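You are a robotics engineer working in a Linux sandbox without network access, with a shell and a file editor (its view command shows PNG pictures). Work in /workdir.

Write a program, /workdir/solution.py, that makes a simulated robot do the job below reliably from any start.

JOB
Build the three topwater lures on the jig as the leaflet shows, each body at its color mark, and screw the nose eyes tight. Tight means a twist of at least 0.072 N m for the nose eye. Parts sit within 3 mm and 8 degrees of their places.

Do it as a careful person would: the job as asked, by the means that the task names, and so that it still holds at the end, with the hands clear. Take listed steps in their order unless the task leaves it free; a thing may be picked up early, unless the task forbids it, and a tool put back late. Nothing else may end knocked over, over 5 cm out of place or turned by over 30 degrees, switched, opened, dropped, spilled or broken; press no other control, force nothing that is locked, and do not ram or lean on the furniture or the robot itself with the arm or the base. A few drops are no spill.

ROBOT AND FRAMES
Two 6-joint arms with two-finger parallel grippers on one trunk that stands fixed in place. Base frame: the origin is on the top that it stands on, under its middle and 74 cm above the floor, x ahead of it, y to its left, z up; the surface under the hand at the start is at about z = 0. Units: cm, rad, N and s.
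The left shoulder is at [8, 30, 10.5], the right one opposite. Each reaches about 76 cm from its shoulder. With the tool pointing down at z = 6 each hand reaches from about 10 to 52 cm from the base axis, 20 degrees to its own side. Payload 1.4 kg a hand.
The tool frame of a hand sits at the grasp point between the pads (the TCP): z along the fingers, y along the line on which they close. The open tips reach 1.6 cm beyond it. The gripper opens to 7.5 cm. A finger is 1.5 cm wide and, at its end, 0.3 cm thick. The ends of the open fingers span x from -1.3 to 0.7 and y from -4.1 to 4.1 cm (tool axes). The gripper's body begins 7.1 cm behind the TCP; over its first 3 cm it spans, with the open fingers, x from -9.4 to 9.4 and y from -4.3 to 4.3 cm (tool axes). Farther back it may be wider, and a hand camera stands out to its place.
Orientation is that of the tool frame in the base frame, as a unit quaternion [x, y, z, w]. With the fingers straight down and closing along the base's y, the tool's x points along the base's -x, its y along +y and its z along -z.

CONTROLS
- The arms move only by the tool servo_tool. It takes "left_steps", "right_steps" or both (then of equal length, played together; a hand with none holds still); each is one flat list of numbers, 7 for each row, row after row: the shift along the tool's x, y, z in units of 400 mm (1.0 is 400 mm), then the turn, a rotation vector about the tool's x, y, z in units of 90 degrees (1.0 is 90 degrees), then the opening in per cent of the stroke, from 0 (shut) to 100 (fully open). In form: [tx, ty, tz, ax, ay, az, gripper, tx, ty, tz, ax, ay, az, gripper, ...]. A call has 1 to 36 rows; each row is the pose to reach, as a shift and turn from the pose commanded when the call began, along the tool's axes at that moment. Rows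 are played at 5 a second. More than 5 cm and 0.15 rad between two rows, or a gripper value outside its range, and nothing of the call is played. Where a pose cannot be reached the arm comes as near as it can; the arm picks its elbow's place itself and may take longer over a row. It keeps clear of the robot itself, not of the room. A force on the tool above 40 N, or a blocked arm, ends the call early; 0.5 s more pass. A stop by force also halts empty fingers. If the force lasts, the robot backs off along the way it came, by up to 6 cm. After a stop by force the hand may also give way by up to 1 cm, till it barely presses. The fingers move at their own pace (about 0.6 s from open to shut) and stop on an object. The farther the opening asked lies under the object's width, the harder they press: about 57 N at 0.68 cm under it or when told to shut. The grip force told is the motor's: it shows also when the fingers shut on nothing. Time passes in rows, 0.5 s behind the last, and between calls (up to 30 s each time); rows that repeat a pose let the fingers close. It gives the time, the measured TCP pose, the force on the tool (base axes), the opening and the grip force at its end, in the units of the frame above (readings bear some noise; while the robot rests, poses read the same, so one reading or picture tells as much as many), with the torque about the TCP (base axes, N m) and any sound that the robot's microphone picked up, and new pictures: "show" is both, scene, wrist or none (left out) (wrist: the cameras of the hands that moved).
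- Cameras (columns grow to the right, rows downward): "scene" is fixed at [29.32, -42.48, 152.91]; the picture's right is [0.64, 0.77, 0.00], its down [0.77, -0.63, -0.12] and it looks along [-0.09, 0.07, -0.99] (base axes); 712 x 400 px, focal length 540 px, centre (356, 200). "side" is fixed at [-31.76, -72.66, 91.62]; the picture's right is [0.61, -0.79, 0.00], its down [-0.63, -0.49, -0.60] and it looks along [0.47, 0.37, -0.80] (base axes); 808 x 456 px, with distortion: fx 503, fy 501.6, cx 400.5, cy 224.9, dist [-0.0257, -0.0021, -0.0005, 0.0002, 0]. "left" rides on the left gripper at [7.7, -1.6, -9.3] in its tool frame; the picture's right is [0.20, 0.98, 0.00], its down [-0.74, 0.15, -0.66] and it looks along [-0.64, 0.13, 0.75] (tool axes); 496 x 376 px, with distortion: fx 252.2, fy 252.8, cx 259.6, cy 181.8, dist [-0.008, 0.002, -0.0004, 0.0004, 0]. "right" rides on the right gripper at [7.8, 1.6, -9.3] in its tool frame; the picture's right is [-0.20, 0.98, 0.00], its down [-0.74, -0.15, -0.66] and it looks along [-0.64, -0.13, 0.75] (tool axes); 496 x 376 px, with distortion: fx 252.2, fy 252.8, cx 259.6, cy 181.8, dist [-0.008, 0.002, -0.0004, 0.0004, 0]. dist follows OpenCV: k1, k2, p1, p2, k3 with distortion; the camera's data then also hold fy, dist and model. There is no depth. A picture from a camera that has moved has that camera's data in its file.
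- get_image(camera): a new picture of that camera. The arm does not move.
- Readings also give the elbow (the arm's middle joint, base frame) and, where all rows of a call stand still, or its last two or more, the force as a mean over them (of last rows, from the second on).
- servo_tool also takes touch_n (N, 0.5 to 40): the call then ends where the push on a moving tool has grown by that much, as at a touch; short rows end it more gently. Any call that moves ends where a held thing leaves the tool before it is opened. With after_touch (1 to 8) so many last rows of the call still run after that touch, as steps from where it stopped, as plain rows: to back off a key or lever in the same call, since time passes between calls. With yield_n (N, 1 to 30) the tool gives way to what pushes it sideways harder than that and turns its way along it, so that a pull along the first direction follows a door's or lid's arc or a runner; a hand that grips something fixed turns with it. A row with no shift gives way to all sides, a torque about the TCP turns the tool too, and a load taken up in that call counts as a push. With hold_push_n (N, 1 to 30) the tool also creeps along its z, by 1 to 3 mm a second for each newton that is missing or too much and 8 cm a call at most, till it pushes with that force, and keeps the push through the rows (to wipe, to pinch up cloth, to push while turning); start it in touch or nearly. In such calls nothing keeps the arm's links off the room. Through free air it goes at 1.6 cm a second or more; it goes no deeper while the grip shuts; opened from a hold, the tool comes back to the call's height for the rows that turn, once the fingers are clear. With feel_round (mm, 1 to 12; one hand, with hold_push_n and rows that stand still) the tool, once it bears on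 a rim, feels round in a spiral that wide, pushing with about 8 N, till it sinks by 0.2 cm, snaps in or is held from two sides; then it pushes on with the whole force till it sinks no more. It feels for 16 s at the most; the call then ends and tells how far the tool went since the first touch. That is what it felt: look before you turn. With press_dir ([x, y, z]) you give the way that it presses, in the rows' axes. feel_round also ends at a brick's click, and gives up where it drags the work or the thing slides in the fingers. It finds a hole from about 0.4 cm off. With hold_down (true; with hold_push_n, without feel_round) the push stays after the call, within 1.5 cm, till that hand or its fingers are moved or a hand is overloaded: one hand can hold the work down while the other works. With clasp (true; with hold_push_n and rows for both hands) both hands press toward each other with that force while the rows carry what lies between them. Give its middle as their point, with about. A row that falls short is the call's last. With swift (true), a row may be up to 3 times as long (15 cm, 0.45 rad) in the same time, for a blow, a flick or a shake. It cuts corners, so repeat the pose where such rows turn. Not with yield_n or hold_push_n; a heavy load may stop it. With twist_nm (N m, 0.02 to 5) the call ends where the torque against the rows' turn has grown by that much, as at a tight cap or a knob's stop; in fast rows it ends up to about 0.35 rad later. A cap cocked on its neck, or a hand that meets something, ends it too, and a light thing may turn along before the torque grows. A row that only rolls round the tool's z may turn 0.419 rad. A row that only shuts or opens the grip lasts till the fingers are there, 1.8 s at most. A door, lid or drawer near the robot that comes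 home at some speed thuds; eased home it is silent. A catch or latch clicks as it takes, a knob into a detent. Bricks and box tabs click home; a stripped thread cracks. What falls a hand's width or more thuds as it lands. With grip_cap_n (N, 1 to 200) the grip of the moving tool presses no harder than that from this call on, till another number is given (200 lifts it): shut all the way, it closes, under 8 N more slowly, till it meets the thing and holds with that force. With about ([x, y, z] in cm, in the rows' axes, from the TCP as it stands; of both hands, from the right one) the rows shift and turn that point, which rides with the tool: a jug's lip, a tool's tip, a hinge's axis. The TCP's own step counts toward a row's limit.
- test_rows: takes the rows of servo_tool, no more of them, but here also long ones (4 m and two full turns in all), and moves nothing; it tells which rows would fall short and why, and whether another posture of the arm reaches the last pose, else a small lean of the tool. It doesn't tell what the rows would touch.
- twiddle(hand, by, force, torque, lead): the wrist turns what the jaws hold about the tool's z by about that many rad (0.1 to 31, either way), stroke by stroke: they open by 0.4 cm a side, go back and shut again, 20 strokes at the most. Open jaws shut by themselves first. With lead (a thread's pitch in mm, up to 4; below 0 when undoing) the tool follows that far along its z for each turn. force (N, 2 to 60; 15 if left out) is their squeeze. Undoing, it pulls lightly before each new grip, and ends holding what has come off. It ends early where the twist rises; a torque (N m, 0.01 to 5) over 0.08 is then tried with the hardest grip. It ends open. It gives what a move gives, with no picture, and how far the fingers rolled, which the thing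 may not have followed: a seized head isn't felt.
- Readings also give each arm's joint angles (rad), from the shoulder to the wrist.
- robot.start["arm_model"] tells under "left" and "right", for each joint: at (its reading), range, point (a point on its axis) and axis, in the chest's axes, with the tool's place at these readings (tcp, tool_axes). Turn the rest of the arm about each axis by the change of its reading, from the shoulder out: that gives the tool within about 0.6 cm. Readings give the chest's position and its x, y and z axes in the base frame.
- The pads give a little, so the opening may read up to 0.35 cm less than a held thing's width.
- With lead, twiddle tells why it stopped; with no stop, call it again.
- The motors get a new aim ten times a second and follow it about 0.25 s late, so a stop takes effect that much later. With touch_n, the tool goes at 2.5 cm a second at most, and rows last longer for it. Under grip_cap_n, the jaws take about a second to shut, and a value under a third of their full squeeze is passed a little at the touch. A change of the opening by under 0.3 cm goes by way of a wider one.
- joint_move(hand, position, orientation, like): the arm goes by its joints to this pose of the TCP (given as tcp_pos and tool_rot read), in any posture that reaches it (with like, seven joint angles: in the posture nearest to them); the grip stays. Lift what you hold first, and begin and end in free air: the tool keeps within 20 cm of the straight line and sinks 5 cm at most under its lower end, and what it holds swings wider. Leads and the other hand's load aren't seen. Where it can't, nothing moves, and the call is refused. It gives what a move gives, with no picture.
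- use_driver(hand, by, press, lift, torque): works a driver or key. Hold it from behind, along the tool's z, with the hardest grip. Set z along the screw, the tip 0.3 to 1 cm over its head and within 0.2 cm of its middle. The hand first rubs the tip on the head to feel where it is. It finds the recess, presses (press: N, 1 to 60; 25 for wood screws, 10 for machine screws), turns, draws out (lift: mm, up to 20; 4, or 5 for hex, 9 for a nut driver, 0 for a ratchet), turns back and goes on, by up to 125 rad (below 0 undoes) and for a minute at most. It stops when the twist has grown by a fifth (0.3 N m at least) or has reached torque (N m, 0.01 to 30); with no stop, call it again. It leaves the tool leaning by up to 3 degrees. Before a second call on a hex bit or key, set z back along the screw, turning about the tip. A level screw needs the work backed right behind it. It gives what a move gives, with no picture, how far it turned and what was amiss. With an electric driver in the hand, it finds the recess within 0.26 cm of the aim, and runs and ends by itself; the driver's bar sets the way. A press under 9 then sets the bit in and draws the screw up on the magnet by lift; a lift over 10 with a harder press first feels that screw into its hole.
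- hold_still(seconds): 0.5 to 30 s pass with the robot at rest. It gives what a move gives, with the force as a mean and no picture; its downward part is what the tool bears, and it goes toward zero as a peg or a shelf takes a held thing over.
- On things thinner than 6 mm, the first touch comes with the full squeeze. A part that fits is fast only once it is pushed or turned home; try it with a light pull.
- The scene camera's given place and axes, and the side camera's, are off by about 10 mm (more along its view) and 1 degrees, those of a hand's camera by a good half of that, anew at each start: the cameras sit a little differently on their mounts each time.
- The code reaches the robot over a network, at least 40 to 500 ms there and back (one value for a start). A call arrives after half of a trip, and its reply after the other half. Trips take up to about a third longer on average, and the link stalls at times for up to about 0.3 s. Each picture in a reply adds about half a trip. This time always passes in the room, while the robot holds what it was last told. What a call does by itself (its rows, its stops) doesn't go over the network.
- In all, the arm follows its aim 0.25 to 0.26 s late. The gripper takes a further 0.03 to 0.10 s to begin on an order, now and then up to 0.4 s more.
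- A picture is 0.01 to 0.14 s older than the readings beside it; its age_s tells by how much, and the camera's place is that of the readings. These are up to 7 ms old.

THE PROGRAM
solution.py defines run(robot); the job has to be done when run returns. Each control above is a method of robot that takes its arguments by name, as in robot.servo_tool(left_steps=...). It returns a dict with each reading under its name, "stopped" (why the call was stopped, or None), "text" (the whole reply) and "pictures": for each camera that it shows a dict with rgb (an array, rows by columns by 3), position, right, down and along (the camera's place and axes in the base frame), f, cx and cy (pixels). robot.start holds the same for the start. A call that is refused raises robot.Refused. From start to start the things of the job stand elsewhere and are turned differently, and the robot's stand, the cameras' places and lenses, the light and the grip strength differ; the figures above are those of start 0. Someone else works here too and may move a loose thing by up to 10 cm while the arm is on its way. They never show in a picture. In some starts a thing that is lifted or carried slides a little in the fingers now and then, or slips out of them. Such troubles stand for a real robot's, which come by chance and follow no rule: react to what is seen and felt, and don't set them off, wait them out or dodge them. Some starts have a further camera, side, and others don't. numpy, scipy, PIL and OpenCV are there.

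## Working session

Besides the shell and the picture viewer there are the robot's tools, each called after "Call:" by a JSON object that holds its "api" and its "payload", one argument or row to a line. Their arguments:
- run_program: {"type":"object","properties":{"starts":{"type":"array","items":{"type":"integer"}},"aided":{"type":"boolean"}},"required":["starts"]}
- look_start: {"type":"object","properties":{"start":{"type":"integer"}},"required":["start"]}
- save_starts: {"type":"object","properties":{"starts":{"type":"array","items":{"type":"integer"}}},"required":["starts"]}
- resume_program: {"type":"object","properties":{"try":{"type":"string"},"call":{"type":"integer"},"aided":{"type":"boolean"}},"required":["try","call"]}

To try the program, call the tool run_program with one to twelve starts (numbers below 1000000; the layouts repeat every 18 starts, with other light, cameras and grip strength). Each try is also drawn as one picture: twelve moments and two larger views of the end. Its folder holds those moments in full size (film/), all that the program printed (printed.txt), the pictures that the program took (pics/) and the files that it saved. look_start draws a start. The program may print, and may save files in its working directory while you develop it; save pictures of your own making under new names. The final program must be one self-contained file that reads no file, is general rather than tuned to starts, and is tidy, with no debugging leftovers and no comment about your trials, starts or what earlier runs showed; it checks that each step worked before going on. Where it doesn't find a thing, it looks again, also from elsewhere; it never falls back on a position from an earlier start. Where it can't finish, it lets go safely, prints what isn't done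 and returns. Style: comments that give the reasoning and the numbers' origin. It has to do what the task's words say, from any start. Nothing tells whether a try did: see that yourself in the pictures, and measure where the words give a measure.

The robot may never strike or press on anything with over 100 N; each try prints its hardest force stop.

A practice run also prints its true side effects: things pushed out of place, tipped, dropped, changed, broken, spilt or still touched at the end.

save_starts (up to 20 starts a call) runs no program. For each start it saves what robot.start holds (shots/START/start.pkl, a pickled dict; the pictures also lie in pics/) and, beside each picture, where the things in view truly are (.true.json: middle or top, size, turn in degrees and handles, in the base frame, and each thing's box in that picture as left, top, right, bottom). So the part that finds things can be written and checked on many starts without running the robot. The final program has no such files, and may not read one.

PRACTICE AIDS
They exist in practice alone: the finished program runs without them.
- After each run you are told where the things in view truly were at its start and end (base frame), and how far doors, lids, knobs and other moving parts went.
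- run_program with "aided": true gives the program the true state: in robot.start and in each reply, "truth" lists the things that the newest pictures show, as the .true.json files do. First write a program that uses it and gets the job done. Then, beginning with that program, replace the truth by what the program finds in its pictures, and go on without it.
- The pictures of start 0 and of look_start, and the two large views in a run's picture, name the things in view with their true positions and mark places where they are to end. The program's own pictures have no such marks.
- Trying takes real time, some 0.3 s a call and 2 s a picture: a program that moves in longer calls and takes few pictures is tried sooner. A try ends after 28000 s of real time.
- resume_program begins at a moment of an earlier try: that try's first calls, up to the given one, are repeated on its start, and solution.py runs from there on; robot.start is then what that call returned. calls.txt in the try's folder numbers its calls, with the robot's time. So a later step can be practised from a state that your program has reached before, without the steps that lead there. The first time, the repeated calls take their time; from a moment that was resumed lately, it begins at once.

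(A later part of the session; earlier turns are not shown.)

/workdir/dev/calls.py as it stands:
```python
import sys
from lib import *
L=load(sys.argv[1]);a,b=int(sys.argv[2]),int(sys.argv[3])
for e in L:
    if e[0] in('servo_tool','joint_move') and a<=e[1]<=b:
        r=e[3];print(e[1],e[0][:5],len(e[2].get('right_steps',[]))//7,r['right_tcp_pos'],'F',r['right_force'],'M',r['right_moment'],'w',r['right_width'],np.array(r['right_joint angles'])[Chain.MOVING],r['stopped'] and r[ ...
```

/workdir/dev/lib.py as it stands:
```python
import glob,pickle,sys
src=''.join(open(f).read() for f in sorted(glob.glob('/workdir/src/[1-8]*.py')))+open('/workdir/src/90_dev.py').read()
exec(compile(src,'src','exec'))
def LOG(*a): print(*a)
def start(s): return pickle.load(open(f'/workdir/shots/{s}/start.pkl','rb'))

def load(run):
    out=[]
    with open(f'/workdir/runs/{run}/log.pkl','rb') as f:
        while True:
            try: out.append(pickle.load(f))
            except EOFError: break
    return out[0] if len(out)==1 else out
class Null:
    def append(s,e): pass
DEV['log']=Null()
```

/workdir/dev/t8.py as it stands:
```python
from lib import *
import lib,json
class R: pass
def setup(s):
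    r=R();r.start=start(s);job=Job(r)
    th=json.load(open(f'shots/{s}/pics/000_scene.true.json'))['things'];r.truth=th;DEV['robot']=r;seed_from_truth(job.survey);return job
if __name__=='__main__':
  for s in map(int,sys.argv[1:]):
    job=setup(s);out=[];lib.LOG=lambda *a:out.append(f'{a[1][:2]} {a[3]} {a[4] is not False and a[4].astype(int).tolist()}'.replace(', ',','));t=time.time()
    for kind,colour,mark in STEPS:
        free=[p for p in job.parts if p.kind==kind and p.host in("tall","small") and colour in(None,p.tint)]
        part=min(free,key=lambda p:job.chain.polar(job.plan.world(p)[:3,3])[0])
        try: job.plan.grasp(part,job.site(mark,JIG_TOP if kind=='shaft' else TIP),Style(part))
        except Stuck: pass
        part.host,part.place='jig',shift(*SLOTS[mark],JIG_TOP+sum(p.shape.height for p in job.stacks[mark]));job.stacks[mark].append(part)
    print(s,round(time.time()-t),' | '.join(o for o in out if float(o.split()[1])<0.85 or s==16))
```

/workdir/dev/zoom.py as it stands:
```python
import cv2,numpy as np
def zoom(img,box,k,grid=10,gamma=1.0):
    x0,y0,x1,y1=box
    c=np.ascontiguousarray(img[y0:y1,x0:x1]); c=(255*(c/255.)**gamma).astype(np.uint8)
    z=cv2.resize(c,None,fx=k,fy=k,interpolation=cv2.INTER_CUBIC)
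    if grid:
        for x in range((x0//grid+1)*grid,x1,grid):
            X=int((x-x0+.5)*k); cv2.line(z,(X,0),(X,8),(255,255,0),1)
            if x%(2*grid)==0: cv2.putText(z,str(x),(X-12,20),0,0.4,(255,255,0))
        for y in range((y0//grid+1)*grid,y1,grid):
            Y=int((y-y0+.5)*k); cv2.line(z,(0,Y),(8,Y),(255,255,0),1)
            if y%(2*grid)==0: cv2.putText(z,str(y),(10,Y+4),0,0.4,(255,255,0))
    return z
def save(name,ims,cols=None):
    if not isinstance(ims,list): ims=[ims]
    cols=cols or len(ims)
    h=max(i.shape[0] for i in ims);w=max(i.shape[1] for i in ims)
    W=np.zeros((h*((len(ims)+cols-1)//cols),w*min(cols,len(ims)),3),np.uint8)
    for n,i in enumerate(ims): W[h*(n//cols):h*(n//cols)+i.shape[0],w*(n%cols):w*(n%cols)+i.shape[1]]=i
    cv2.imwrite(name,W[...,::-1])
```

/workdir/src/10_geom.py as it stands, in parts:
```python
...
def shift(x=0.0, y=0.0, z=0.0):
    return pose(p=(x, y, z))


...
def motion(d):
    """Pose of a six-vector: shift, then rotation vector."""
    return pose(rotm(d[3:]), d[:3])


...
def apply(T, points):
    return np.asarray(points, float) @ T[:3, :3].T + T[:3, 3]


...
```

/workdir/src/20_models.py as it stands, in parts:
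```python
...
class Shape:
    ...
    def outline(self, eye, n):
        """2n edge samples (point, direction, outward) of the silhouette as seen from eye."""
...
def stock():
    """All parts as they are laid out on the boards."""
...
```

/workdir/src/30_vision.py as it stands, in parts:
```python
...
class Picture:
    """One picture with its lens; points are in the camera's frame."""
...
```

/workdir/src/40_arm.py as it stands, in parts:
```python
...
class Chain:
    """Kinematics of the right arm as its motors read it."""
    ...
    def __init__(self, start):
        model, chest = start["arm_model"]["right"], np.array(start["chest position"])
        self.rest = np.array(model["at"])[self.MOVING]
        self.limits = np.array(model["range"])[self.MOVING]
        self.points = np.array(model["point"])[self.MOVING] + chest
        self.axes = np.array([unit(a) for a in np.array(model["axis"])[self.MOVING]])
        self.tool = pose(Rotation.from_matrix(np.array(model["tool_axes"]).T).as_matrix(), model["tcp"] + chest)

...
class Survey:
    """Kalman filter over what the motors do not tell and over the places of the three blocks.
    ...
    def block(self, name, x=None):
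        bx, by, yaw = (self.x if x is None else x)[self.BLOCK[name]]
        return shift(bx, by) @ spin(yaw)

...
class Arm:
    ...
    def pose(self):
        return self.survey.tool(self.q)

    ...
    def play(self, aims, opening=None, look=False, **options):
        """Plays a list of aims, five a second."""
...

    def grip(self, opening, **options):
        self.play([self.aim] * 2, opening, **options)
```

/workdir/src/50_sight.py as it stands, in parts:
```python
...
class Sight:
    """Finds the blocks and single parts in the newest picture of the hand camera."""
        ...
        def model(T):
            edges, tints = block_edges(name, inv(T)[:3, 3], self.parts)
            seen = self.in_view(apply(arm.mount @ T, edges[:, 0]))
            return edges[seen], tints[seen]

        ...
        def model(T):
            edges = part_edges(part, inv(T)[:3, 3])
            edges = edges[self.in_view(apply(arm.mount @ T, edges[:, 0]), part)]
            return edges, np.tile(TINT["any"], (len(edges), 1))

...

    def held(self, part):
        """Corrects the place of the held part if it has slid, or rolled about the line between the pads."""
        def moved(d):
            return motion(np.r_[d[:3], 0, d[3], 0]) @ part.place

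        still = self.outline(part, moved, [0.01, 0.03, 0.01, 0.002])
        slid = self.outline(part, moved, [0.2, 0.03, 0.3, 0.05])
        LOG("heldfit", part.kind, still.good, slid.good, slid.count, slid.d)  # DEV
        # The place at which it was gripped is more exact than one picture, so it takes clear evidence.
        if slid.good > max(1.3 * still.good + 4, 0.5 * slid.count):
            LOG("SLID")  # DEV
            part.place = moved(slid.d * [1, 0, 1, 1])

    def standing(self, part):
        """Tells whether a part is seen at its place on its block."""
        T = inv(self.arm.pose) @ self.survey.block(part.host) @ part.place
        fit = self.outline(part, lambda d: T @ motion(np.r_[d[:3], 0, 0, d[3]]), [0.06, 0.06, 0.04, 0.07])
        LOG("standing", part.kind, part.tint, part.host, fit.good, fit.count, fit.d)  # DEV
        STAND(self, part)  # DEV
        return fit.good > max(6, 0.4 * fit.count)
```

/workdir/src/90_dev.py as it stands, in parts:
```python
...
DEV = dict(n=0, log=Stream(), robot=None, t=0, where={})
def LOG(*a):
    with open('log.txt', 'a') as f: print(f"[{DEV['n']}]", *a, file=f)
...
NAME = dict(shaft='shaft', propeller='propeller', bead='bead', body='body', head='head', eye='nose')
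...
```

```bash
cd /workdir; dev/py dev/calls.py 018_start33 92 98; dev/py dev/calls.py 018_start39 108 114;  dev/py dev/calls.py 018_start29 98 104; grep "^\[98\]" runs/018_start33/log.txt; grep "^\[114\]" runs/018_start39/log.txt; grep "^\[104\]" runs/018_start29/log.txt; dev/py dev/view.py 018_start33 3 1 - 87n 98n 108n
```

```text
92 servo 1 [21.8, -34.76, 14.67] F [0.9, -1.8, 2.1] M [0.04, 0.04, 0.11] w 1.03 [-0.3   -0.368  2.021  1.344  1.56  -0.014] None
93 servo 4 [21.83, -34.86, 12.33] F [2.4, 0.4, 3.2] M [-0.02, 0.08, -0.04] w 1.03 [-0.305 -0.374  2.119  1.257  1.559 -0.021] None
94 servo 13 [21.4, -34.51, 12.3] F [0.0, 1.4, -0.3] M [-0.04, -0.05, 0.1] w 1.03 [-0.382 -0.393  2.129  1.365  1.709  1.086] None
95 servo 4 [21.44, -34.66, 9.4] F [4.0, 0.2, 3.0] M [0.06, 0.08, -0.06] w 1.03 [-0.387 -0.398  2.246  1.246  1.71   1.079] None
96 servo 1 [21.38, -34.51, 9.1] F [-1.6, 0.8, 0.5] M [0.04, 0.07, -0.03] w 1.03 [-0.384 -0.393  2.257  1.239  1.709  1.077] None
97 servo 1 [21.36, -34.63, 9.16] F [2.0, 0.8, -2.5] M [0.01, 0.06, -0.05] w 1.03 [-0.389 -0.394  2.255  1.237  1.71   1.072] None
98 servo 2 [21.47, -34.71, 9.26] F [0.5, 0.5, -2.0] M [-0.02, 0.04, 0.02] w 2.61 [-0.387 -0.396  2.251  1.237  1.71   1.072] None
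108 servo 1 [21.69, -26.14, 15.5] F [1.1, 0.1, 1.8] M [0.02, 0.06, 0.01] w 1.03 [ 0.199 -0.572  2.107  1.255  1.545  0.052] None
109 servo 1 [21.83, -26.11, 15.31] F [-1.0, 1.0, 0.6] M [-0.12, 0.07, -0.09] w 1.03 [ 0.192 -0.572  2.115  1.243  1.534  0.049] None
110 servo 1 [21.77, -26.15, 14.9] F [1.8, 0.2, 2.3] M [0.02, 0.07, 0.07] w 1.03 [ 0.197 -0.572  2.133  1.232  1.545  0.056] None
111 servo 3 [21.83, -25.99, 12.86] F [1.2, -1.2, 1.2] M [0.0, 0.08, 0.01] w 1.03 [ 0.201 -0.588  2.222  1.157  1.538  0.052] None
112 servo 16 [21.73, -26.07, 12.8] F [0.5, -0.9, -0.1] M [-0.03, -0.03, 0.01] w 1.03 [ 0.141 -0.456  2.143  1.4    1.216 -1.431] None
113 servo 3 [21.61, -25.93, 10.55] F [3.1, -1.5, 2.3] M [-0.02, 0.02, -0.01] w 1.03 [ 0.152 -0.468  2.239  1.314  1.216 -1.428] None
114 servo 2 [21.59, -25.96, 10.54] F [2.2, -1.0, 0.9] M [0.02, 0.07, 0.01] w 2.61 [ 0.15  -0.469  2.239  1.314  1.216 -1.429] None
98 servo 1 [21.98, -34.92, 14.3] F [-0.3, 0.4, 1.2] M [0.07, 0.04, 0.03] w 1.03 [-0.316 -0.368  2.037  1.323  1.581  0.105] None
99 servo 4 [21.91, -34.99, 12.08] F [2.3, 0.4, 2.7] M [0.02, 0.06, -0.05] w 1.03 [-0.321 -0.382  2.135  1.237  1.58   0.096] None
100 servo 13 [21.95, -35.26, 12.25] F [-0.3, 2.2, -3.3] M [-0.02, -0.08, 0.05] w 1.03 [-0.398 -0.398  2.131  1.351  1.737  1.203] None
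101 servo 4 [21.95, -35.01, 8.92] F [0.9, -1.2, 2.7] M [0.04, 0.07, -0.03] w 1.03 [-0.386 -0.396  2.264  1.227  1.733  1.218] None
102 servo 1 [21.95, -35.08, 8.96] F [1.1, 1.2, 0.5] M [-0.03, 0.06, 0.01] w 1.03 [-0.391 -0.394  2.26   1.227  1.733  1.211] None
103 servo 1 [21.98, -35.17, 8.99] F [-0.1, 1.2, -1.4] M [0.04, 0.03, -0.01] w 1.03 [-0.391 -0.396  2.26   1.225  1.737  1.21 ] None
104 servo 2 [21.96, -35.22, 9.01] F [0.2, 1.5, -1.7] M [0.01, 0.02, -0.04] w 2.61 [-0.394 -0.396  2.258  1.225  1.737  1.208] None
[98] block jig 78/107 slack 0.0 surprise 0.8 d [ 0.002  0.052 -0.012  0.001 -0.001  0.002]
[98] standing propeller None jig 33 47 [-0.02   0.001  0.02   0.135]
[98] STEP ('propeller', None, 'white') 213.9
[98] grasp propeller None 1.11 [ 10. -59.  10.]
[114] block jig 50/81 slack 0.0 surprise 0.5 d [-0.044 -0.008 -0.004 -0.001 -0.002  0.   ]
[114] standing propeller None jig 35 47 [-0.033  0.028  0.008 -0.161]
[114] STEP ('bead', None, 'green') 262.2
[114] grasp bead red 1.11 [ 10. -59. -41.]
[104] block jig 90/111 slack 0.0 surprise 2.5 d [-0.039  0.055 -0.051  0.003 -0.     0.004]
[104] standing propeller None jig 24 47 [-0.027  0.103 -0.004 -0.057]
[104] STEP ('propeller', None, 'white') 220.0
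[104] grasp propeller None 1.05 [ 10. -97.  10.]
```

View /workdir/pics/a.png

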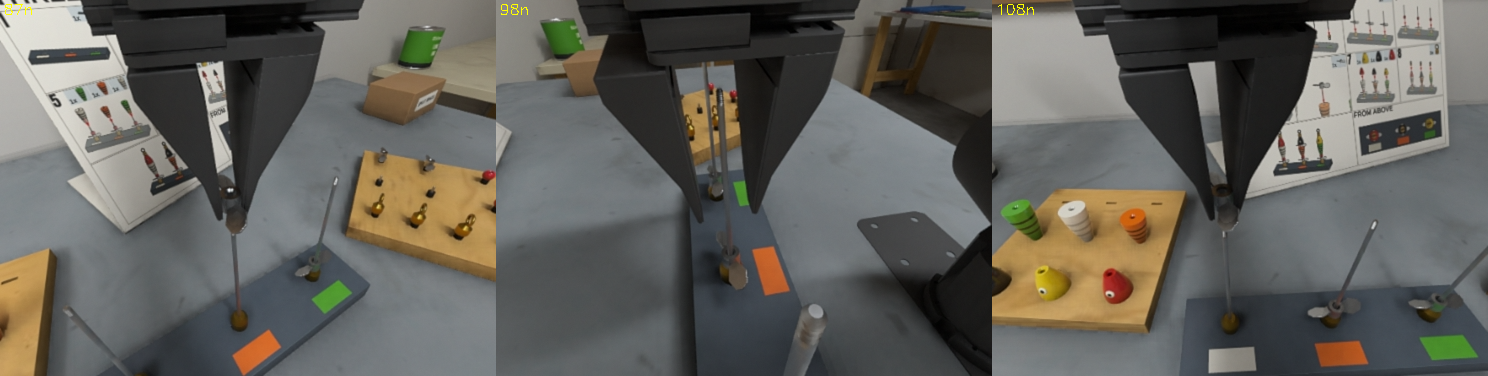

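```bash
cd /workdir; cat > dev/s1.py <<'E'
from lib import *
import lib
class Fake: pass
out=[]
for d in sorted(glob.glob(f'runs/{sys.argv[1]}_*')):
    L=load(d[5:]); chain=Chain(L[0][2]); last=None
    for e in L:
        if e[0] not in('draw','held','stand','start') and 'right' in e[3].get('pictures',{}): last=e[3]
        if e[0]=='stand':
            _,n,i,hp,mount,width,pos,x=e
            out.append(dict(run=d[5:],n=n,i=i,hp=hp,mount=mount,width=width,pose=pos,x=x,pic=last['pictures']['right'],truth=last.get('truth')))
pickle.dump(out,open(f'/tmp/stand{sys.argv[1]}.pkl','wb')); print(len(out))
E
dev/py dev/s1.py 018
cat > dev/s2.py <<'E'
from lib import *
import lib
class Fake: pass
def sight_for(r):
    parts=stock()
    for p,(h,pl) in zip(parts,r['hp']): p.host,p.place=h,pl
    a=Fake();a.mount,a.width,a.picture,a.pose=r['mount'],r['width'],Picture(r['pic']),r['pose']
    a.survey=Survey(None);a.survey.x=r['x'];return Sight(a,parts),parts[r['i']]
def present(r,s,part):
    P=apply(s.survey.block(part.host)@part.place,[0,0,5.3 if part.kind=='shaft' else part.height/2])
    c=[norm(np.array(t['centre'])-P) for t in r['truth'] if NAME[part.kind] in t['name']]
    return min(c,default=9)
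if __name__=='__main__':
  S=pickle.load(open(f'/tmp/stand{sys.argv[1]}.pkl','rb'));res=[]
  for r in S:
    s,part=sight_for(r)
    T=inv(s.arm.pose)@s.survey.block(part.host)@part.place
    fit=s.outline(part,lambda d:T@motion(np.r_[d[:3],0,0,d[3]]),[0.06,0.06,0.04,0.07])
    res.append((r['run'][-2:],r['n'],part.kind,'jig' if part.host=='jig' else 'board',present(r,s,part),fit.good,fit.count))
  pickle.dump(res,open('/tmp/s2.pkl','wb'))
  for k in NAME:
    for h in('board','jig'):
        A=[x for x in res if x[2]==k and x[3]==h]
        if not A: continue
        pr=[x for x in A if x[4]<1.2];ab=[x for x in A if x[4]>=1.2]
        print(k,h,'present',len(pr),'count',pr and np.percentile([x[6] for x in pr],[0,50]),'lowest',[(x[0],x[1],x[5],x[6]) for x in sorted(pr,key=lambda x:x[5]/max(1,x[6]))[:5]])
        print('     absent/unlisted',[(x[0],x[1],x[5],x[6]) for x in ab])
E
time dev/py dev/s2.py 018
```

```text
433
shaft board present 30 count [48. 48.] lowest [('34', 6, 39, 48), ('34', 24, 41, 48), ('41', 6, 41, 48), ('41', 22, 42, 48), ('42', 42, 42, 48)]
     absent/unlisted [('28', 6, 45, 48), ('28', 25, 44, 48), ('28', 42, 47, 48), ('40', 6, 48, 48), ('40', 24, 45, 48), ('40', 46, 46, 48)]
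shaft jig present 28 count [48. 48.] lowest [('33', 58, 39, 48), ('34', 57, 41, 48), ('27', 33, 42, 48), ('27', 48, 43, 48), ('30', 65, 43, 48)]
     absent/unlisted [('28', 54, 42, 48), ('30', 21, 46, 48), ('39', 17, 47, 48), ('39', 34, 45, 48), ('40', 22, 46, 48), ('40', 44, 46, 48), ('40', 58, 46, 48), ('42', 22, 47, 48)]
propeller board present 32 count [41. 46.] lowest [('28', 95, 31, 46), ('29', 313, 30, 43), ('28', 302, 31, 44), ('27', 92, 33, 46), ('33', 271, 33, 46)]
     absent/unlisted [('30', 67, 42, 46), ('30', 84, 39, 46), ('30', 105, 37, 46), ('30', 254, 36, 45), ('39', 57, 40, 46), ('39', 76, 44, 46), ('39', 95, 39, 46), ('39', 226, 36, 44), ('40', 60, 33, 46), ('40', 77, 33, 46), ('40', 102, 41, 46), ('40', 239, 37, 46), ('40', 257, 11, 46), ('40', 269, 9, 27), ('40', 276, 14, 45), ('42', 60, 34, 45), ('42', 77, 32, 45), ('42', 94, 36, 46), ('42', 241, 38, 44)]
propeller jig present 39 count [40. 47.] lowest [('31', 376, 14, 45), ('33', 287, 16, 45), ('29', 104, 24, 47), ('29', 331, 22, 41), ('39', 245, 27, 41)]
     absent/unlisted [('28', 113, 31, 47), ('28', 321, 35, 44), ('39', 74, 39, 48), ('39', 93, 37, 47), ('40', 75, 38, 47), ('40', 100, 38, 47), ('40', 121, 35, 47), ('42', 75, 33, 47)]
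bead board present 25 count [48. 48.] lowest [('29', 237, 34, 48), ('29', 129, 37, 48), ('27', 305, 38, 48), ('29', 150, 38, 48), ('33', 195, 38, 48)]
     absent/unlisted [('30', 157, 43, 48), ('30', 180, 44, 48), ('39', 116, 36, 48), ('39', 134, 33, 48), ('39', 153, 36, 48), ('40', 123, 36, 48), ('40', 143, 38, 48), ('40', 160, 38, 48), ('42', 112, 41, 48), ('42', 129, 38, 48), ('42', 148, 41, 48)]
bead jig present 24 count [48. 48.] lowest [('41', 175, 26, 48), ('27', 339, 33, 48), ('29', 252, 33, 48), ('34', 190, 34, 48), ('39', 171, 34, 48)]
     absent/unlisted [('28', 235, 44, 48), ('28', 252, 13, 48), ('29', 235, 13, 48), ('30', 155, 13, 48), ('31', 207, 15, 48), ('31', 296, 13, 48), ('33', 193, 8, 48), ('33', 220, 12, 48), ('39', 132, 39, 48), ('40', 141, 36, 48), ('40', 158, 40, 48), ('40', 180, 36, 48)]
body board present 30 count [48. 48.] lowest [('29', 254, 25, 48), ('43', 342, 26, 48), ('42', 185, 27, 48), ('33', 222, 28, 48), ('31', 298, 29, 48)]
     absent/unlisted [('28', 254, 25, 48), ('28', 272, 35, 48), ('28', 287, 44, 48), ('40', 182, 27, 48), ('40', 204, 38, 48), ('40', 221, 42, 48)]
body jig present 29 count [48. 48.] lowest [('33', 251, 8, 48), ('31', 335, 10, 48), ('33', 269, 13, 48), ('31', 355, 14, 48), ('29', 289, 15, 48)]
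     absent/unlisted [('28', 285, 31, 48), ('28', 300, 15, 48), ('30', 218, 12, 48), ('39', 189, 38, 48), ('40', 202, 39, 48), ('40', 219, 31, 48), ('40', 236, 33, 48)]
head board present 20 count [48. 48.] lowest [('34', 307, 38, 48), ('34', 330, 42, 48), ('29', 351, 45, 48), ('29', 368, 45, 48), ('30', 294, 45, 48)]
     absent/unlisted [('27', 416, 40, 48), ('28', 323, 34, 48), ('28', 346, 45, 48), ('28', 365, 48, 48), ('29', 333, 35, 48), ('30', 272, 36, 48), ('31', 378, 35, 48), ('33', 289, 37, 48), ('34', 283, 39, 48), ('39', 248, 37, 48), ('41', 299, 38, 48), ('42', 260, 38, 48), ('43', 409, 38, 48)]
head jig present 21 count [48. 48.] lowest [('31', 441, 7, 48), ('31', 418, 8, 48), ('33', 326, 8, 48), ('29', 366, 11, 48), ('33', 346, 12, 48)]
     absent/unlisted [('27', 438, 34, 48), ('28', 343, 33, 48), ('28', 382, 4, 48), ('29', 349, 37, 48), ('30', 292, 8, 48), ('31', 399, 41, 48), ('33', 306, 34, 48), ('34', 305, 35, 48), ('39', 265, 35, 48), ('41', 315, 35, 48), ('42', 275, 37, 48), ('43', 426, 35, 48)]
eye board present 0 count [] lowest []
     absent/unlisted [('27', 486, 45, 48), ('27', 508, 31, 48), ('27', 510, 13, 48), ('28', 384, 42, 48), ('28', 443, 44, 48), ('28', 504, 44, 48), ('29', 387, 45, 48), ('29', 450, 44, 48), ('29', 512, 42, 48), ('30', 330, 41, 48), ('30', 393, 37, 48), ('30', 451, 42, 48), ('31', 443, 42, 48), ('31', 506, 40, 48), ('31', 568, 46, 48), ('33', 348, 39, 48), ('33', 407, 37, 48), ('33', 470, 34, 48), ('34', 352, 37, 48), ('34', 419, 39, 48), ('34', 486, 40, 48), ('39', 309, 42, 48), ('39', 369, 40, 48), ('39', 392, 22, 48), ('39', 394, 7, 48), ('39', 405, 27, 44), ('39', 407, 5, 48), ('39', 419, 22, 46), ('39', 421, 10, 48), ('39', 430, 22, 34), ('39', 432, 6, 48), ('41', 357, 41, 48), ('41', 415, 41, 48), ('41', 470, 39, 48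), ('42', 314, 43, 48), ('42', 371, 38, 48), ('42', 430, 43, 48), ('42', 455, 23, 48), ('42', 457, 9, 48), ('42', 469, 10, 48), ('42', 470, 23, 48), ('42', 472, 6, 48), ('42', 484, 22, 48), ('42', 486, 10, 48), ('42', 498, 0, 10), ('42', 499, 5, 18), ('42', 500, 0, 3), ('43', 463, 44, 48), ('43', 524, 35, 48), ('43', 587, 39, 48)]
eye jig present 0 count [] lowest []
     absent/unlisted [('42', 501, 8, 48), ('42', 502, 7, 48), ('42', 503, 6, 48)]
real	0m27.095s
user	0m25.243s
sys	0m0.931s
```

```bash
cd /workdir; for r in runs/018_start{28,29,30,31,33,34,41,42,43}; do echo $r; grep "stroke\|back\|started" $r/log.txt | sed 's/  */ /g' | awk '/started/{printf "\n "} /stroke/{gsub(/[][]/,""); printf "%s:%.2f/%s(z%.2f) ",$3,$5,$4,$9} /back/{printf "back %s",$3}' | sed 's/[0-9]*:[-0-9.]*\/[0-9.]*(z[0-9.]*) [0-9]*:[-0-9.]*\/[0-9.]*(z[0-9.]*) [0-9]*:[-0-9.]*\/[0-9.]*(z[0-9.]*) [0-9]*:[-0-9.]*\/[0-9.]*(z[0-9.]*) //' | sed 's/\(14[0-9][0-9]:[-0-9.]*\)\/[0-9.]*(z[0-9.]*)/\1/g'; echo; done
```

```text
runs/018_start28

 988:0.05/1.17(z15.15) 1168:0.03/1.18(z15.15) 1348:0.04/1.18(z15.13) 1405:0.02 1411:0.07 1417:0.06 1423:0.03 1429:0.09 1435:0.10 1441:0.06 1447:0.13 1453:0.13 1459:0.19 1465:0.18 back -0.03
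 983:0.06/1.17(z15.13) 1163:0.03/1.17(z15.17) 1343:0.09/1.17(z15.15) 1405:0.05 1411:0.04 1417:0.01 1423:0.04 1429:0.06 1435:0.11 1441:0.08 1447:0.14 1453:0.11 1459:0.23 1465:0.15 1471:0.28 1477:0.34 back 0.0
 981:0.07/1.17(z15.15) 1161:0.03/1.16(z15.15) 1341:0.03/1.18(z15.13) 1405:0.06 1411:0.05 1417:0.04 1423:0.03 1429:0.08 1435:0.08 1441:0.11 1447:0.19 1453:0.17 back -0.07
runs/018_start29

 986:0.05/1.19(z15.17) 1166:0.09/1.18(z15.10) 1346:0.05/1.16(z15.09) 1405:0.07 1411:0.03 1417:0.06 1423:0.05 1429:0.06 1435:0.12 1441:0.13 1447:0.11 1453:0.14 1459:0.24 1465:0.22 back -0.05
 983:0.06/1.17(z15.26) 1163:0.06/1.17(z15.17) 1343:0.06/1.17(z15.31) 1405:0.07 1411:0.05 1417:0.05 1423:0.06 1429:0.05 1435:0.08 1441:0.10 1447:0.14 1453:0.14 1459:0.16 1465:0.20 1471:0.32 back -0.04
 983:0.05/1.19(z15.17) 1163:0.08/1.2(z15.21) 1343:0.07/1.17(z15.19) 1405:0.04 1411:0.03 1417:0.07 1423:0.05 1429:0.11 1435:0.06 1441:0.12 1447:0.16 1453:0.15 1459:0.24 1465:0.24 back -0.1
runs/018_start30

 988:0.03/1.19(z15.14) 1168:0.05/1.19(z15.13) 1348:0.03/1.15(z15.07) 1405:0.03 1411:0.09 1417:0.07 1423:0.08 1429:0.05 1435:0.08 1441:0.13 1447:0.19 1453:0.13 1459:0.18 1465:0.20 back -0.08
 986:0.03/1.19(z15.19) 1166:0.09/1.19(z15.19) 1346:0.10/1.17(z15.14) 1405:0.06 1411:0.08 1417:0.04 1423:0.07 1429:0.08 1435:0.10 1441:0.09 1447:0.18 1453:0.18 back -0.07
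 984:0.08/1.18(z15.11) 1164:0.03/1.21(z15.14) 1344:0.09/1.15(z15.13) 1405:0.07 1411:0.07 1417:0.06 1423:0.08 1429:0.07 1435:0.08 1441:0.10 1447:0.15 1453:0.18 1459:0.16 1465:0.22 1471:0.33 back -0.02
runs/018_start31

 988:0.06/1.16(z14.88) 1168:0.05/1.13(z14.88) 1348:0.05/1.13(z14.92) 1405:0.05 1411:0.04 1417:0.06 1423:0.07 1429:0.09 1435:0.06 1441:0.06 1447:0.10 1453:0.11 1459:0.15 1465:0.15 1471:0.29 1477:0.36 back -0.09
 989:0.10/1.16(z14.93) 1169:0.07/1.17(z14.96) 1349:0.05/1.18(z14.95) 1405:0.02 1411:0.01 1417:0.04 1423:0.04 1429:0.04 1435:0.05 1441:0.12 1447:0.09 1453:0.16 1459:0.17 1465:0.24 back -0.02
 986:0.04/1.18(z14.94) 1166:0.05/1.18(z14.94) 1346:0.04/1.16(z14.97) 1405:0.06 1411:0.05 1417:0.03 1423:0.06 1429:0.04 1435:0.10 1441:0.12 1447:0.11 1453:0.14 1459:0.21 1465:0.21 back -0.08
runs/018_start33

 990:0.06/1.17(z15.11) 1170:0.10/1.18(z15.12) 1350:0.05/1.19(z15.23) 1405:0.08 1411:0.02 1417:0.08 1423:0.07 1429:0.08 1435:0.04 1441:0.11 1447:0.19 1453:0.14 1459:0.23 1465:0.21 back -0.04
 987:0.05/1.17(z15.15) 1167:0.01/1.17(z15.16) 1347:0.03/1.15(z15.14) 1405:0.01 1411:0.06 1417:0.04 1423:0.06 1429:0.06 1435:0.08 1441:0.10 1447:0.12 1453:0.18 1459:0.20 back -0.09
 987:0.04/1.12(z15.16) 1167:0.05/1.17(z15.18) 1347:0.01/1.15(z15.23) 1405:0.05 1411:0.02 1417:0.02 1423:0.05 1429:0.06 1435:0.09 1441:0.10 1447:0.16 1453:0.14 1459:0.18 1465:0.21 back -0.05
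runs/018_start34

 841:0.07/1.17(z15.20) 1021:0.02/1.18(z15.19) 1201:0.08/1.18(z15.16) 1381:0.04/1.18(z15.20) 1405:0.05 1411:-0.02 1417:0.06 1423:0.06 1429:0.05 1435:0.08 1441:0.07 1447:0.15 1453:0.17 1459:0.16 1465:0.23 1471:0.29 back -0.06
 847:0.04/1.19(z15.19) 1027:0.02/1.2(z15.19) 1207:0.02/1.19(z15.23) 1387:0.07/1.17(z15.16) 1405:0.01 1411:0.06 1417:0.04 1423:0.07 1429:0.01 1435:0.06 1441:0.06 1447:0.12 1453:0.14 1459:0.15 1465:0.18 1471:0.34 back -0.04
 846:0.11/1.18(z15.02) 1026:0.06/1.18(z15.18) 1206:0.07/1.2(z15.17) 1386:0.05/1.2(z15.12) 1405:0.04 1411:0.01 1417:0.07 1423:0.04 1429:0.07 1435:0.06 1441:0.09 1447:0.12 1453:0.16 1459:0.15 1465:0.15 1471:0.24 1477:0.39 back -0.06
runs/018_start41

 988:0.03/1.21(z15.13) 1168:0.05/1.19(z15.15) 1348:0.03/1.16(z15.12) 1405:0.03 1411:0.11 1417:0.04 1423:0.07 1429:0.08 1435:0.14 1441:0.15 1447:0.16 1453:0.19 back -0.09
 984:0.06/1.17(z15.11) 1164:0.04/1.2(z15.17) 1344:0.05/1.16(z15.14) 1405:0.03 1411:0.06 1417:0.05 1423:0.06 1429:0.12 1435:0.12 1441:0.10 1447:0.18 1453:0.23 back -0.1
 982:0.06/1.19(z15.14) 1162:0.10/1.17(z15.20) 1342:0.08/1.17(z15.04) 1405:0.06 1411:0.06 1417:0.08 1423:0.07 1429:0.05 1435:0.10 1441:0.04 1447:0.10 1453:0.13 1459:0.18 1465:0.17 back -0.06
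runs/018_start42

 988:0.03/1.15(z15.19) 1168:0.07/1.18(z15.24) 1348:0.05/1.17(z15.21) 1405:0.06 1411:0.04 1417:0.05 1423:0.02 1429:0.06 1435:0.07 1441:0.10 1447:0.14 1453:0.12 1459:0.18 1465:0.22 back -0.08
 985:0.02/1.18(z15.21) 1165:0.06/1.18(z15.20) 1345:0.04/1.17(z15.22) 1405:0.06 1411:0.05 1417:0.03 1423:0.08 1429:0.05 1435:0.15 1441:0.10 1447:0.12 1453:0.16 1459:0.18 1465:0.22 back -0.05
 
runs/018_start43

 991:0.08/1.19(z15.22) 1171:0.03/1.17(z15.24) 1351:0.07/1.17(z15.15) 1405:0.06 1411:0.05 1417:0.07 1423:0.05 1429:0.08 1435:0.10 1441:0.12 1447:0.16 1453:0.17 1459:0.32 1465:0.20 back -0.07
 983:0.05/1.18(z15.19) 1163:0.04/1.19(z15.18) 1343:0.04/1.19(z15.22) 1405:0.07 1411:0.11 1417:0.07 1423:0.03 1429:0.11 1435:0.08 1441:0.10 1447:0.14 1453:0.16 1459:0.24 1465:0.21 back -0.09
 983:0.07/1.2(z15.19) 1163:0.06/1.17(z15.21) 1343:0.07/1.16(z15.12) 1405:0.07 1411:0.02 1417:0.06 1423:0.09 1429:0.02 1435:0.09 1441:0.11 1447:0.14 1453:0.20 1459:0.17 1465:0.27 1471:0.36 back -0.05
```

```bash
cd /workdir; cat > dev/d1.py <<'E'
from lib import *
for d in sorted(glob.glob(f'runs/{sys.argv[1]}_*')):
    L=load(d[5:]); A=None; out=[]; notes=[]
    for e in L:
        if e[0]=='joint_move': A=pose(Rotation.from_quat(e[2]['orientation']).as_matrix(),e[2]['position']); out.append(f'J{e[1]}')
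        elif e[0]=='servo_tool':
            r=e[3]; read=pose(Rotation.from_quat(r['right_tool_rot']).as_matrix(),r['right_tcp_pos'])
            rows=np.array(e[2]['right_steps']).reshape(-1,7); s=rows[-1,:6]*np.r_[[40]*3,[np.pi/2]*3]
            A=A@motion(s)
            if r['stopped']: A=read; out.append(f'S{e[1]}')
            if len(rows)>=8 and norm(rows[-2,:3]-rows[-3,:3])>.005 and norm(rows[-1,:3]-rows[-3,:3])<.03 and norm((rows[-2,:3]+rows[-3,:3])/2-rows[-1,:3])<.002:
                out.append((e[1],read[:3,3]-A[:3,3]))
    P=[o for o in out if not isinstance(o,str)]
    print(d[-2:],[o for o in out if isinstance(o,str)][:8])
    for k in range(0,len(P),8): print('   ',P[k][0],np.median([p[1] for p in P[k:k+8]],0).round(2),end='')
    print()
E
dev/py dev/d1.py 018; grep "servo_tool\|joint_move" runs/018_start31/log.txt | cut -c1-220 | head -20
```

```text
27 ['J1', 'S517', 'J520']
    6 [-0.05  0.02 -0.04]    69 [-0.02  0.12 -0.13]    273 [-0.06  0.1  -0.  ]    378 [-0.11  0.05  0.02]    460 [-0.12  0.05  0.06]
28 ['J1']
    6 [-0.03 -0.03 -0.07]    76 [ 0.01 -0.01 -0.01]    237 [ 0.03 -0.01 -0.04]    302 [-0.03 -0.02 -0.05]    384 [ 0.08 -0.04 -0.15]
29 ['J1']
    6 [ 0.02  0.   -0.07]    84 [-0.04 -0.01 -0.  ]    220 [ 0.02  0.01 -0.17]    296 [0.04 0.13 0.01]    373 [ 0.09  0.06 -0.12]
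30 ['J1']
    6 [-0.02 -0.06 -0.06]    84 [-0.05 -0.03 -0.04]    180 [-0.02 -0.05 -0.03]    254 [-0.01 -0.03  0.04]    330 [-0.    0.06  0.06]
31 ['J1']
    6 [-0.07  0.03 -0.09]    81 [-0.09 -0.02 -0.06]    209 [-0.06 -0.06 -0.08]    343 [-0.02 -0.03 -0.12]    427 [ 0.   -0.08 -0.14]
33 ['J1']
    6 [-0.01  0.01 -0.06]    80 [-0.03  0.07 -0.01]    195 [-0.02  0.03 -0.03]    271 [0.01 0.08 0.01]    348 [-0.05  0.09 -0.01]
34 ['J1']
    6 [-0.03  0.02 -0.05]    81 [-0.03  0.04  0.13]    192 [-0.07  0.08 -0.  ]    291 [-0.02  0.03  0.  ]
39 ['J1', 'S401', 'J404', 'S415', 'J418', 'S426', 'J429', 'S439']
    6 [-0.02  0.07  0.04]    76 [ 0.01 -0.01  0.  ]    153 [-0.04 -0.01 -0.  ]    226 [-0.07 -0.06 -0.  ]    309 [-0.02 -0.02 -0.02]
40 ['J1', 'S247', 'J250', 'S265', 'J268']
    6 [-0.08 -0.04 -0.04]    77 [0.02 0.05 0.06]    160 [0.04 0.04 0.06]    247 [0.   0.01 0.05]
41 ['J1']
    6 [-0.03  0.   -0.13]    81 [ 0.01  0.07 -0.05]    204 [ 0.06  0.05 -0.09]    299 [0.05 0.07 0.02]    470 [ 0.11 -0.   -0.  ]
42 ['J1', 'S465', 'J468', 'S480', 'J483', 'S494', 'J497']
    6 [-0.03 -0.01 -0.07]    77 [-0.01  0.04 -0.08]    156 [-0.04 -0.03 -0.06]    246 [-0.04 -0.04  0.  ]    371 [ 0.03  0.   -0.28]
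43 ['J1']
    6 [ 0.03  0.04 -0.03]    78 [-0.01  0.05  0.02]    250 [ 0.05  0.02 -0.01]    379 [0.03 0.06 0.08]    450 [ 0.01  0.09 -0.02]
```

```bash
cd /workdir
python3 - <<'E'
import re
def sub(f,a,b,n=1):
    s=open(f).read(); assert s.count(a)>=1,(f,a); open(f,'w').write(s.replace(a,b) if n==0 else s.replace(a,b,n))
sub('src/40_arm.py','''        self.limits = np.array(model["range"])[self.MOVING]
''','''        self.limits = np.array(model["range"])[self.MOVING]
        self.limits[2, 0] = 0.55    # the arm is straight at 0.24; near there a small move swings the joints widely
''')
sub('src/40_arm.py','''    def grip(self, opening, **options):
        self.play([self.aim] * 2, opening, **options)''','''    def grip(self, opening, **options):
        """Works the fingers. The aim is first put where the joints are, since the jolt would shake them toward it."""
        self.play([self.q] * 2, opening, **options)''')
s=open('src/50_sight.py').read()
a=s.index('    def held(self, part):'); b=s.index('    def standing(self, part):')
s=s[:a]+'''    def held(self, part):
        """Corrects the place of the held part if it has slid along its axis or, being a shaft, rolled in the pads."""
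        def moved(d):
            return motion(np.r_[0, 0, 0, 0, d[3], 0]) @ part.place @ shift(*d[:3])

        fit = self.outline(part, moved, [0.03, 0.03, 0.3, 0.04 if part.kind == "shaft" else 0.002])
        LOG("heldfit", part.kind, fit.good, fit.count, fit.d)  # DEV
        # The place at which it was gripped is the more exact one, unless the picture differs from it by
        # over three times its own scatter, which is 0.06 cm and 0.011 rad.
        if fit.good > 0.55 * fit.count and (abs(fit.d[2] - 0.04) > 0.2 or abs(fit.d[3]) > 0.035):
            LOG("SLID")  # DEV
            part.place = moved(fit.d * [0, 0, 1, 1])

'''+s[b:]
s=s.replace('''        return fit.good > max(6, 0.4 * fit.count)''','''        # Of a part that is there half of the outline or more fits, of an empty pin a third at most.
        return fit.good > max(10, 0.42 * fit.count)''')
open('src/50_sight.py','w').write(s)
E
python3 - <<'E'
import pickle
res=pickle.load(open('/tmp/s2.pkl','rb'))
for k in 'propeller bead body head'.split():
    print(k,[(x[0],x[1],x[5],x[6]) for x in sorted([x for x in res if x[2]==k and x[3]=='jig' and x[0] in('27','34','39','40','41','42','43')],key=lambda x:x[5]/x[6])[:5]])
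E
time dev/py dev/t8.py $(seq 0 17)
```

```text
propeller [('39', 245, 27, 41), ('41', 297, 31, 46), ('42', 75, 33, 47), ('27', 414, 33, 46), ('34', 78, 34, 47)]
bead [('41', 175, 26, 48), ('27', 339, 33, 48), ('34', 190, 34, 48), ('39', 171, 34, 48), ('34', 150, 35, 48)]
body [('34', 235, 28, 48), ('42', 239, 28, 48), ('43', 372, 30, 48), ('27', 376, 31, 48), ('39', 224, 31, 48)]
head [('27', 438, 34, 48), ('42', 296, 34, 48), ('34', 305, 35, 48), ('39', 265, 35, 48), ('39', 289, 35, 48)]
0 27 pr 0.66 [15,-95,-20] | ey 0.63 [0,-75,-40] | ey 0.62 [0,-75,-20] | ey 0.62 [0,-75,10]
1 25 pr 0.48 [20,-71,-20] | ey 0.63 [0,-51,-40] | ey 0.63 [0,-51,-20] | ey 0.62 [0,-51,10]
2 22 pr 0.82 [10,-95,-20] | ey 0.63 [0,-75,-40] | ey 0.62 [0,-75,-20] | ey 0.62 [0,-75,10]
3 23 pr 0.43 [20,-99,-20] | ey 0.62 [0,-79,-40] | ey 0.62 [0,-79,-20] | ey 0.61 [0,-79,10]
4 22 pr 0.46 [20,-118,-20] | ey 0.61 [0,-98,-40] | ey 0.61 [0,-98,-20] | ey 0.61 [0,-98,10]
5 20 pr 0.81 [10,-121,-20] | ey 0.62 [0,-101,-40] | ey 0.62 [0,-101,-20] | ey 0.61 [0,-101,10]
6 22 pr 0.47 [20,-108,-20] | ey 0.62 [0,-88,-40] | ey 0.61 [0,-88,-20] | ey 0.61 [0,-88,10]
7 19 pr 0.82 [10,-79,-20] | ey 0.62 [0,-69,-40] | ey 0.62 [0,-59,-20] | ey 0.62 [0,-59,10]
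8 18 pr 0.48 [20,-72,-10] | ey 0.63 [0,-62,-30] | ey 0.63 [0,-52,-10] | ey 0.63 [0,-52,10]
9 17 pr 0.81 [10,-110,-20] | ey 0.61 [0,-110,-40] | ey 0.62 [0,-90,-20] | ey 0.61 [0,-90,10]
10 17 pr 0.47 [20,-100,-20] | ey 0.62 [0,-80,-40] | ey 0.62 [0,-80,-20] | ey 0.61 [0,-80,10]
11 18 pr 0.47 [20,-97,-20] | ey 0.62 [0,-77,-40] | ey 0.62 [0,-77,-20] | ey 0.62 [0,-77,10]
12 24 pr 0.48 [20,-70,-20] | ey 0.63 [0,-50,-40] | ey 0.63 [0,-50,-20] | ey 0.62 [0,-50,10]
13 23 pr 0.82 [10,-84,-10] | ey 0.63 [0,-64,-30] | ey 0.62 [0,-64,-10] | ey 0.63 [0,-64,10]
14 24 pr -0.02 [30,-107,-30] | ey 0.62 [0,-87,-40] | ey 0.61 [0,-87,-20] | ey 0.6 [0,-107,10]
15 30 pr 0.82 [10,-59,-20] | ey 0.63 [0,-59,-40] | ey 0.63 [0,-59,-20] | ey 0.63 [0,-69,10]
16 69 sh 1.02 [15,-16,-15] | sh 0.88 [30,-6,-5] | sh 0.75 [45,-6,-5] | pr 1.0 [10,135,5] | pr 0.86 [30,135,-5] | pr 0.99 [10,135,-15] | be 1.1 [10,45,5] | be 1.11 [10,65,-5] | be 1.11 [10,75,-15] | bo 0.85 [35,-6,5] | bo 1.11 [10,-26,-5] | bo 1.02 [20,-26,-15] | pr 0.18 [25,135,-5] | he 0.92 [25,-23,5] | he 0.68 [50,22,-5] | he 1.05 [10,-23,-15] | ey 0.6 [0,115,5] | ey 0.61 [0,115,-5] | ey 0.58 [3,115,-15]
17 28 pr 0.82 [10,-56,-20] | ey 0.63 [0,-46,-40] | ey 0.63 [0,-66,-20] | ey 0.63 [0,-76,10]
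real	7m28.510s
user	7m5.569s
sys	0m0.436s
```

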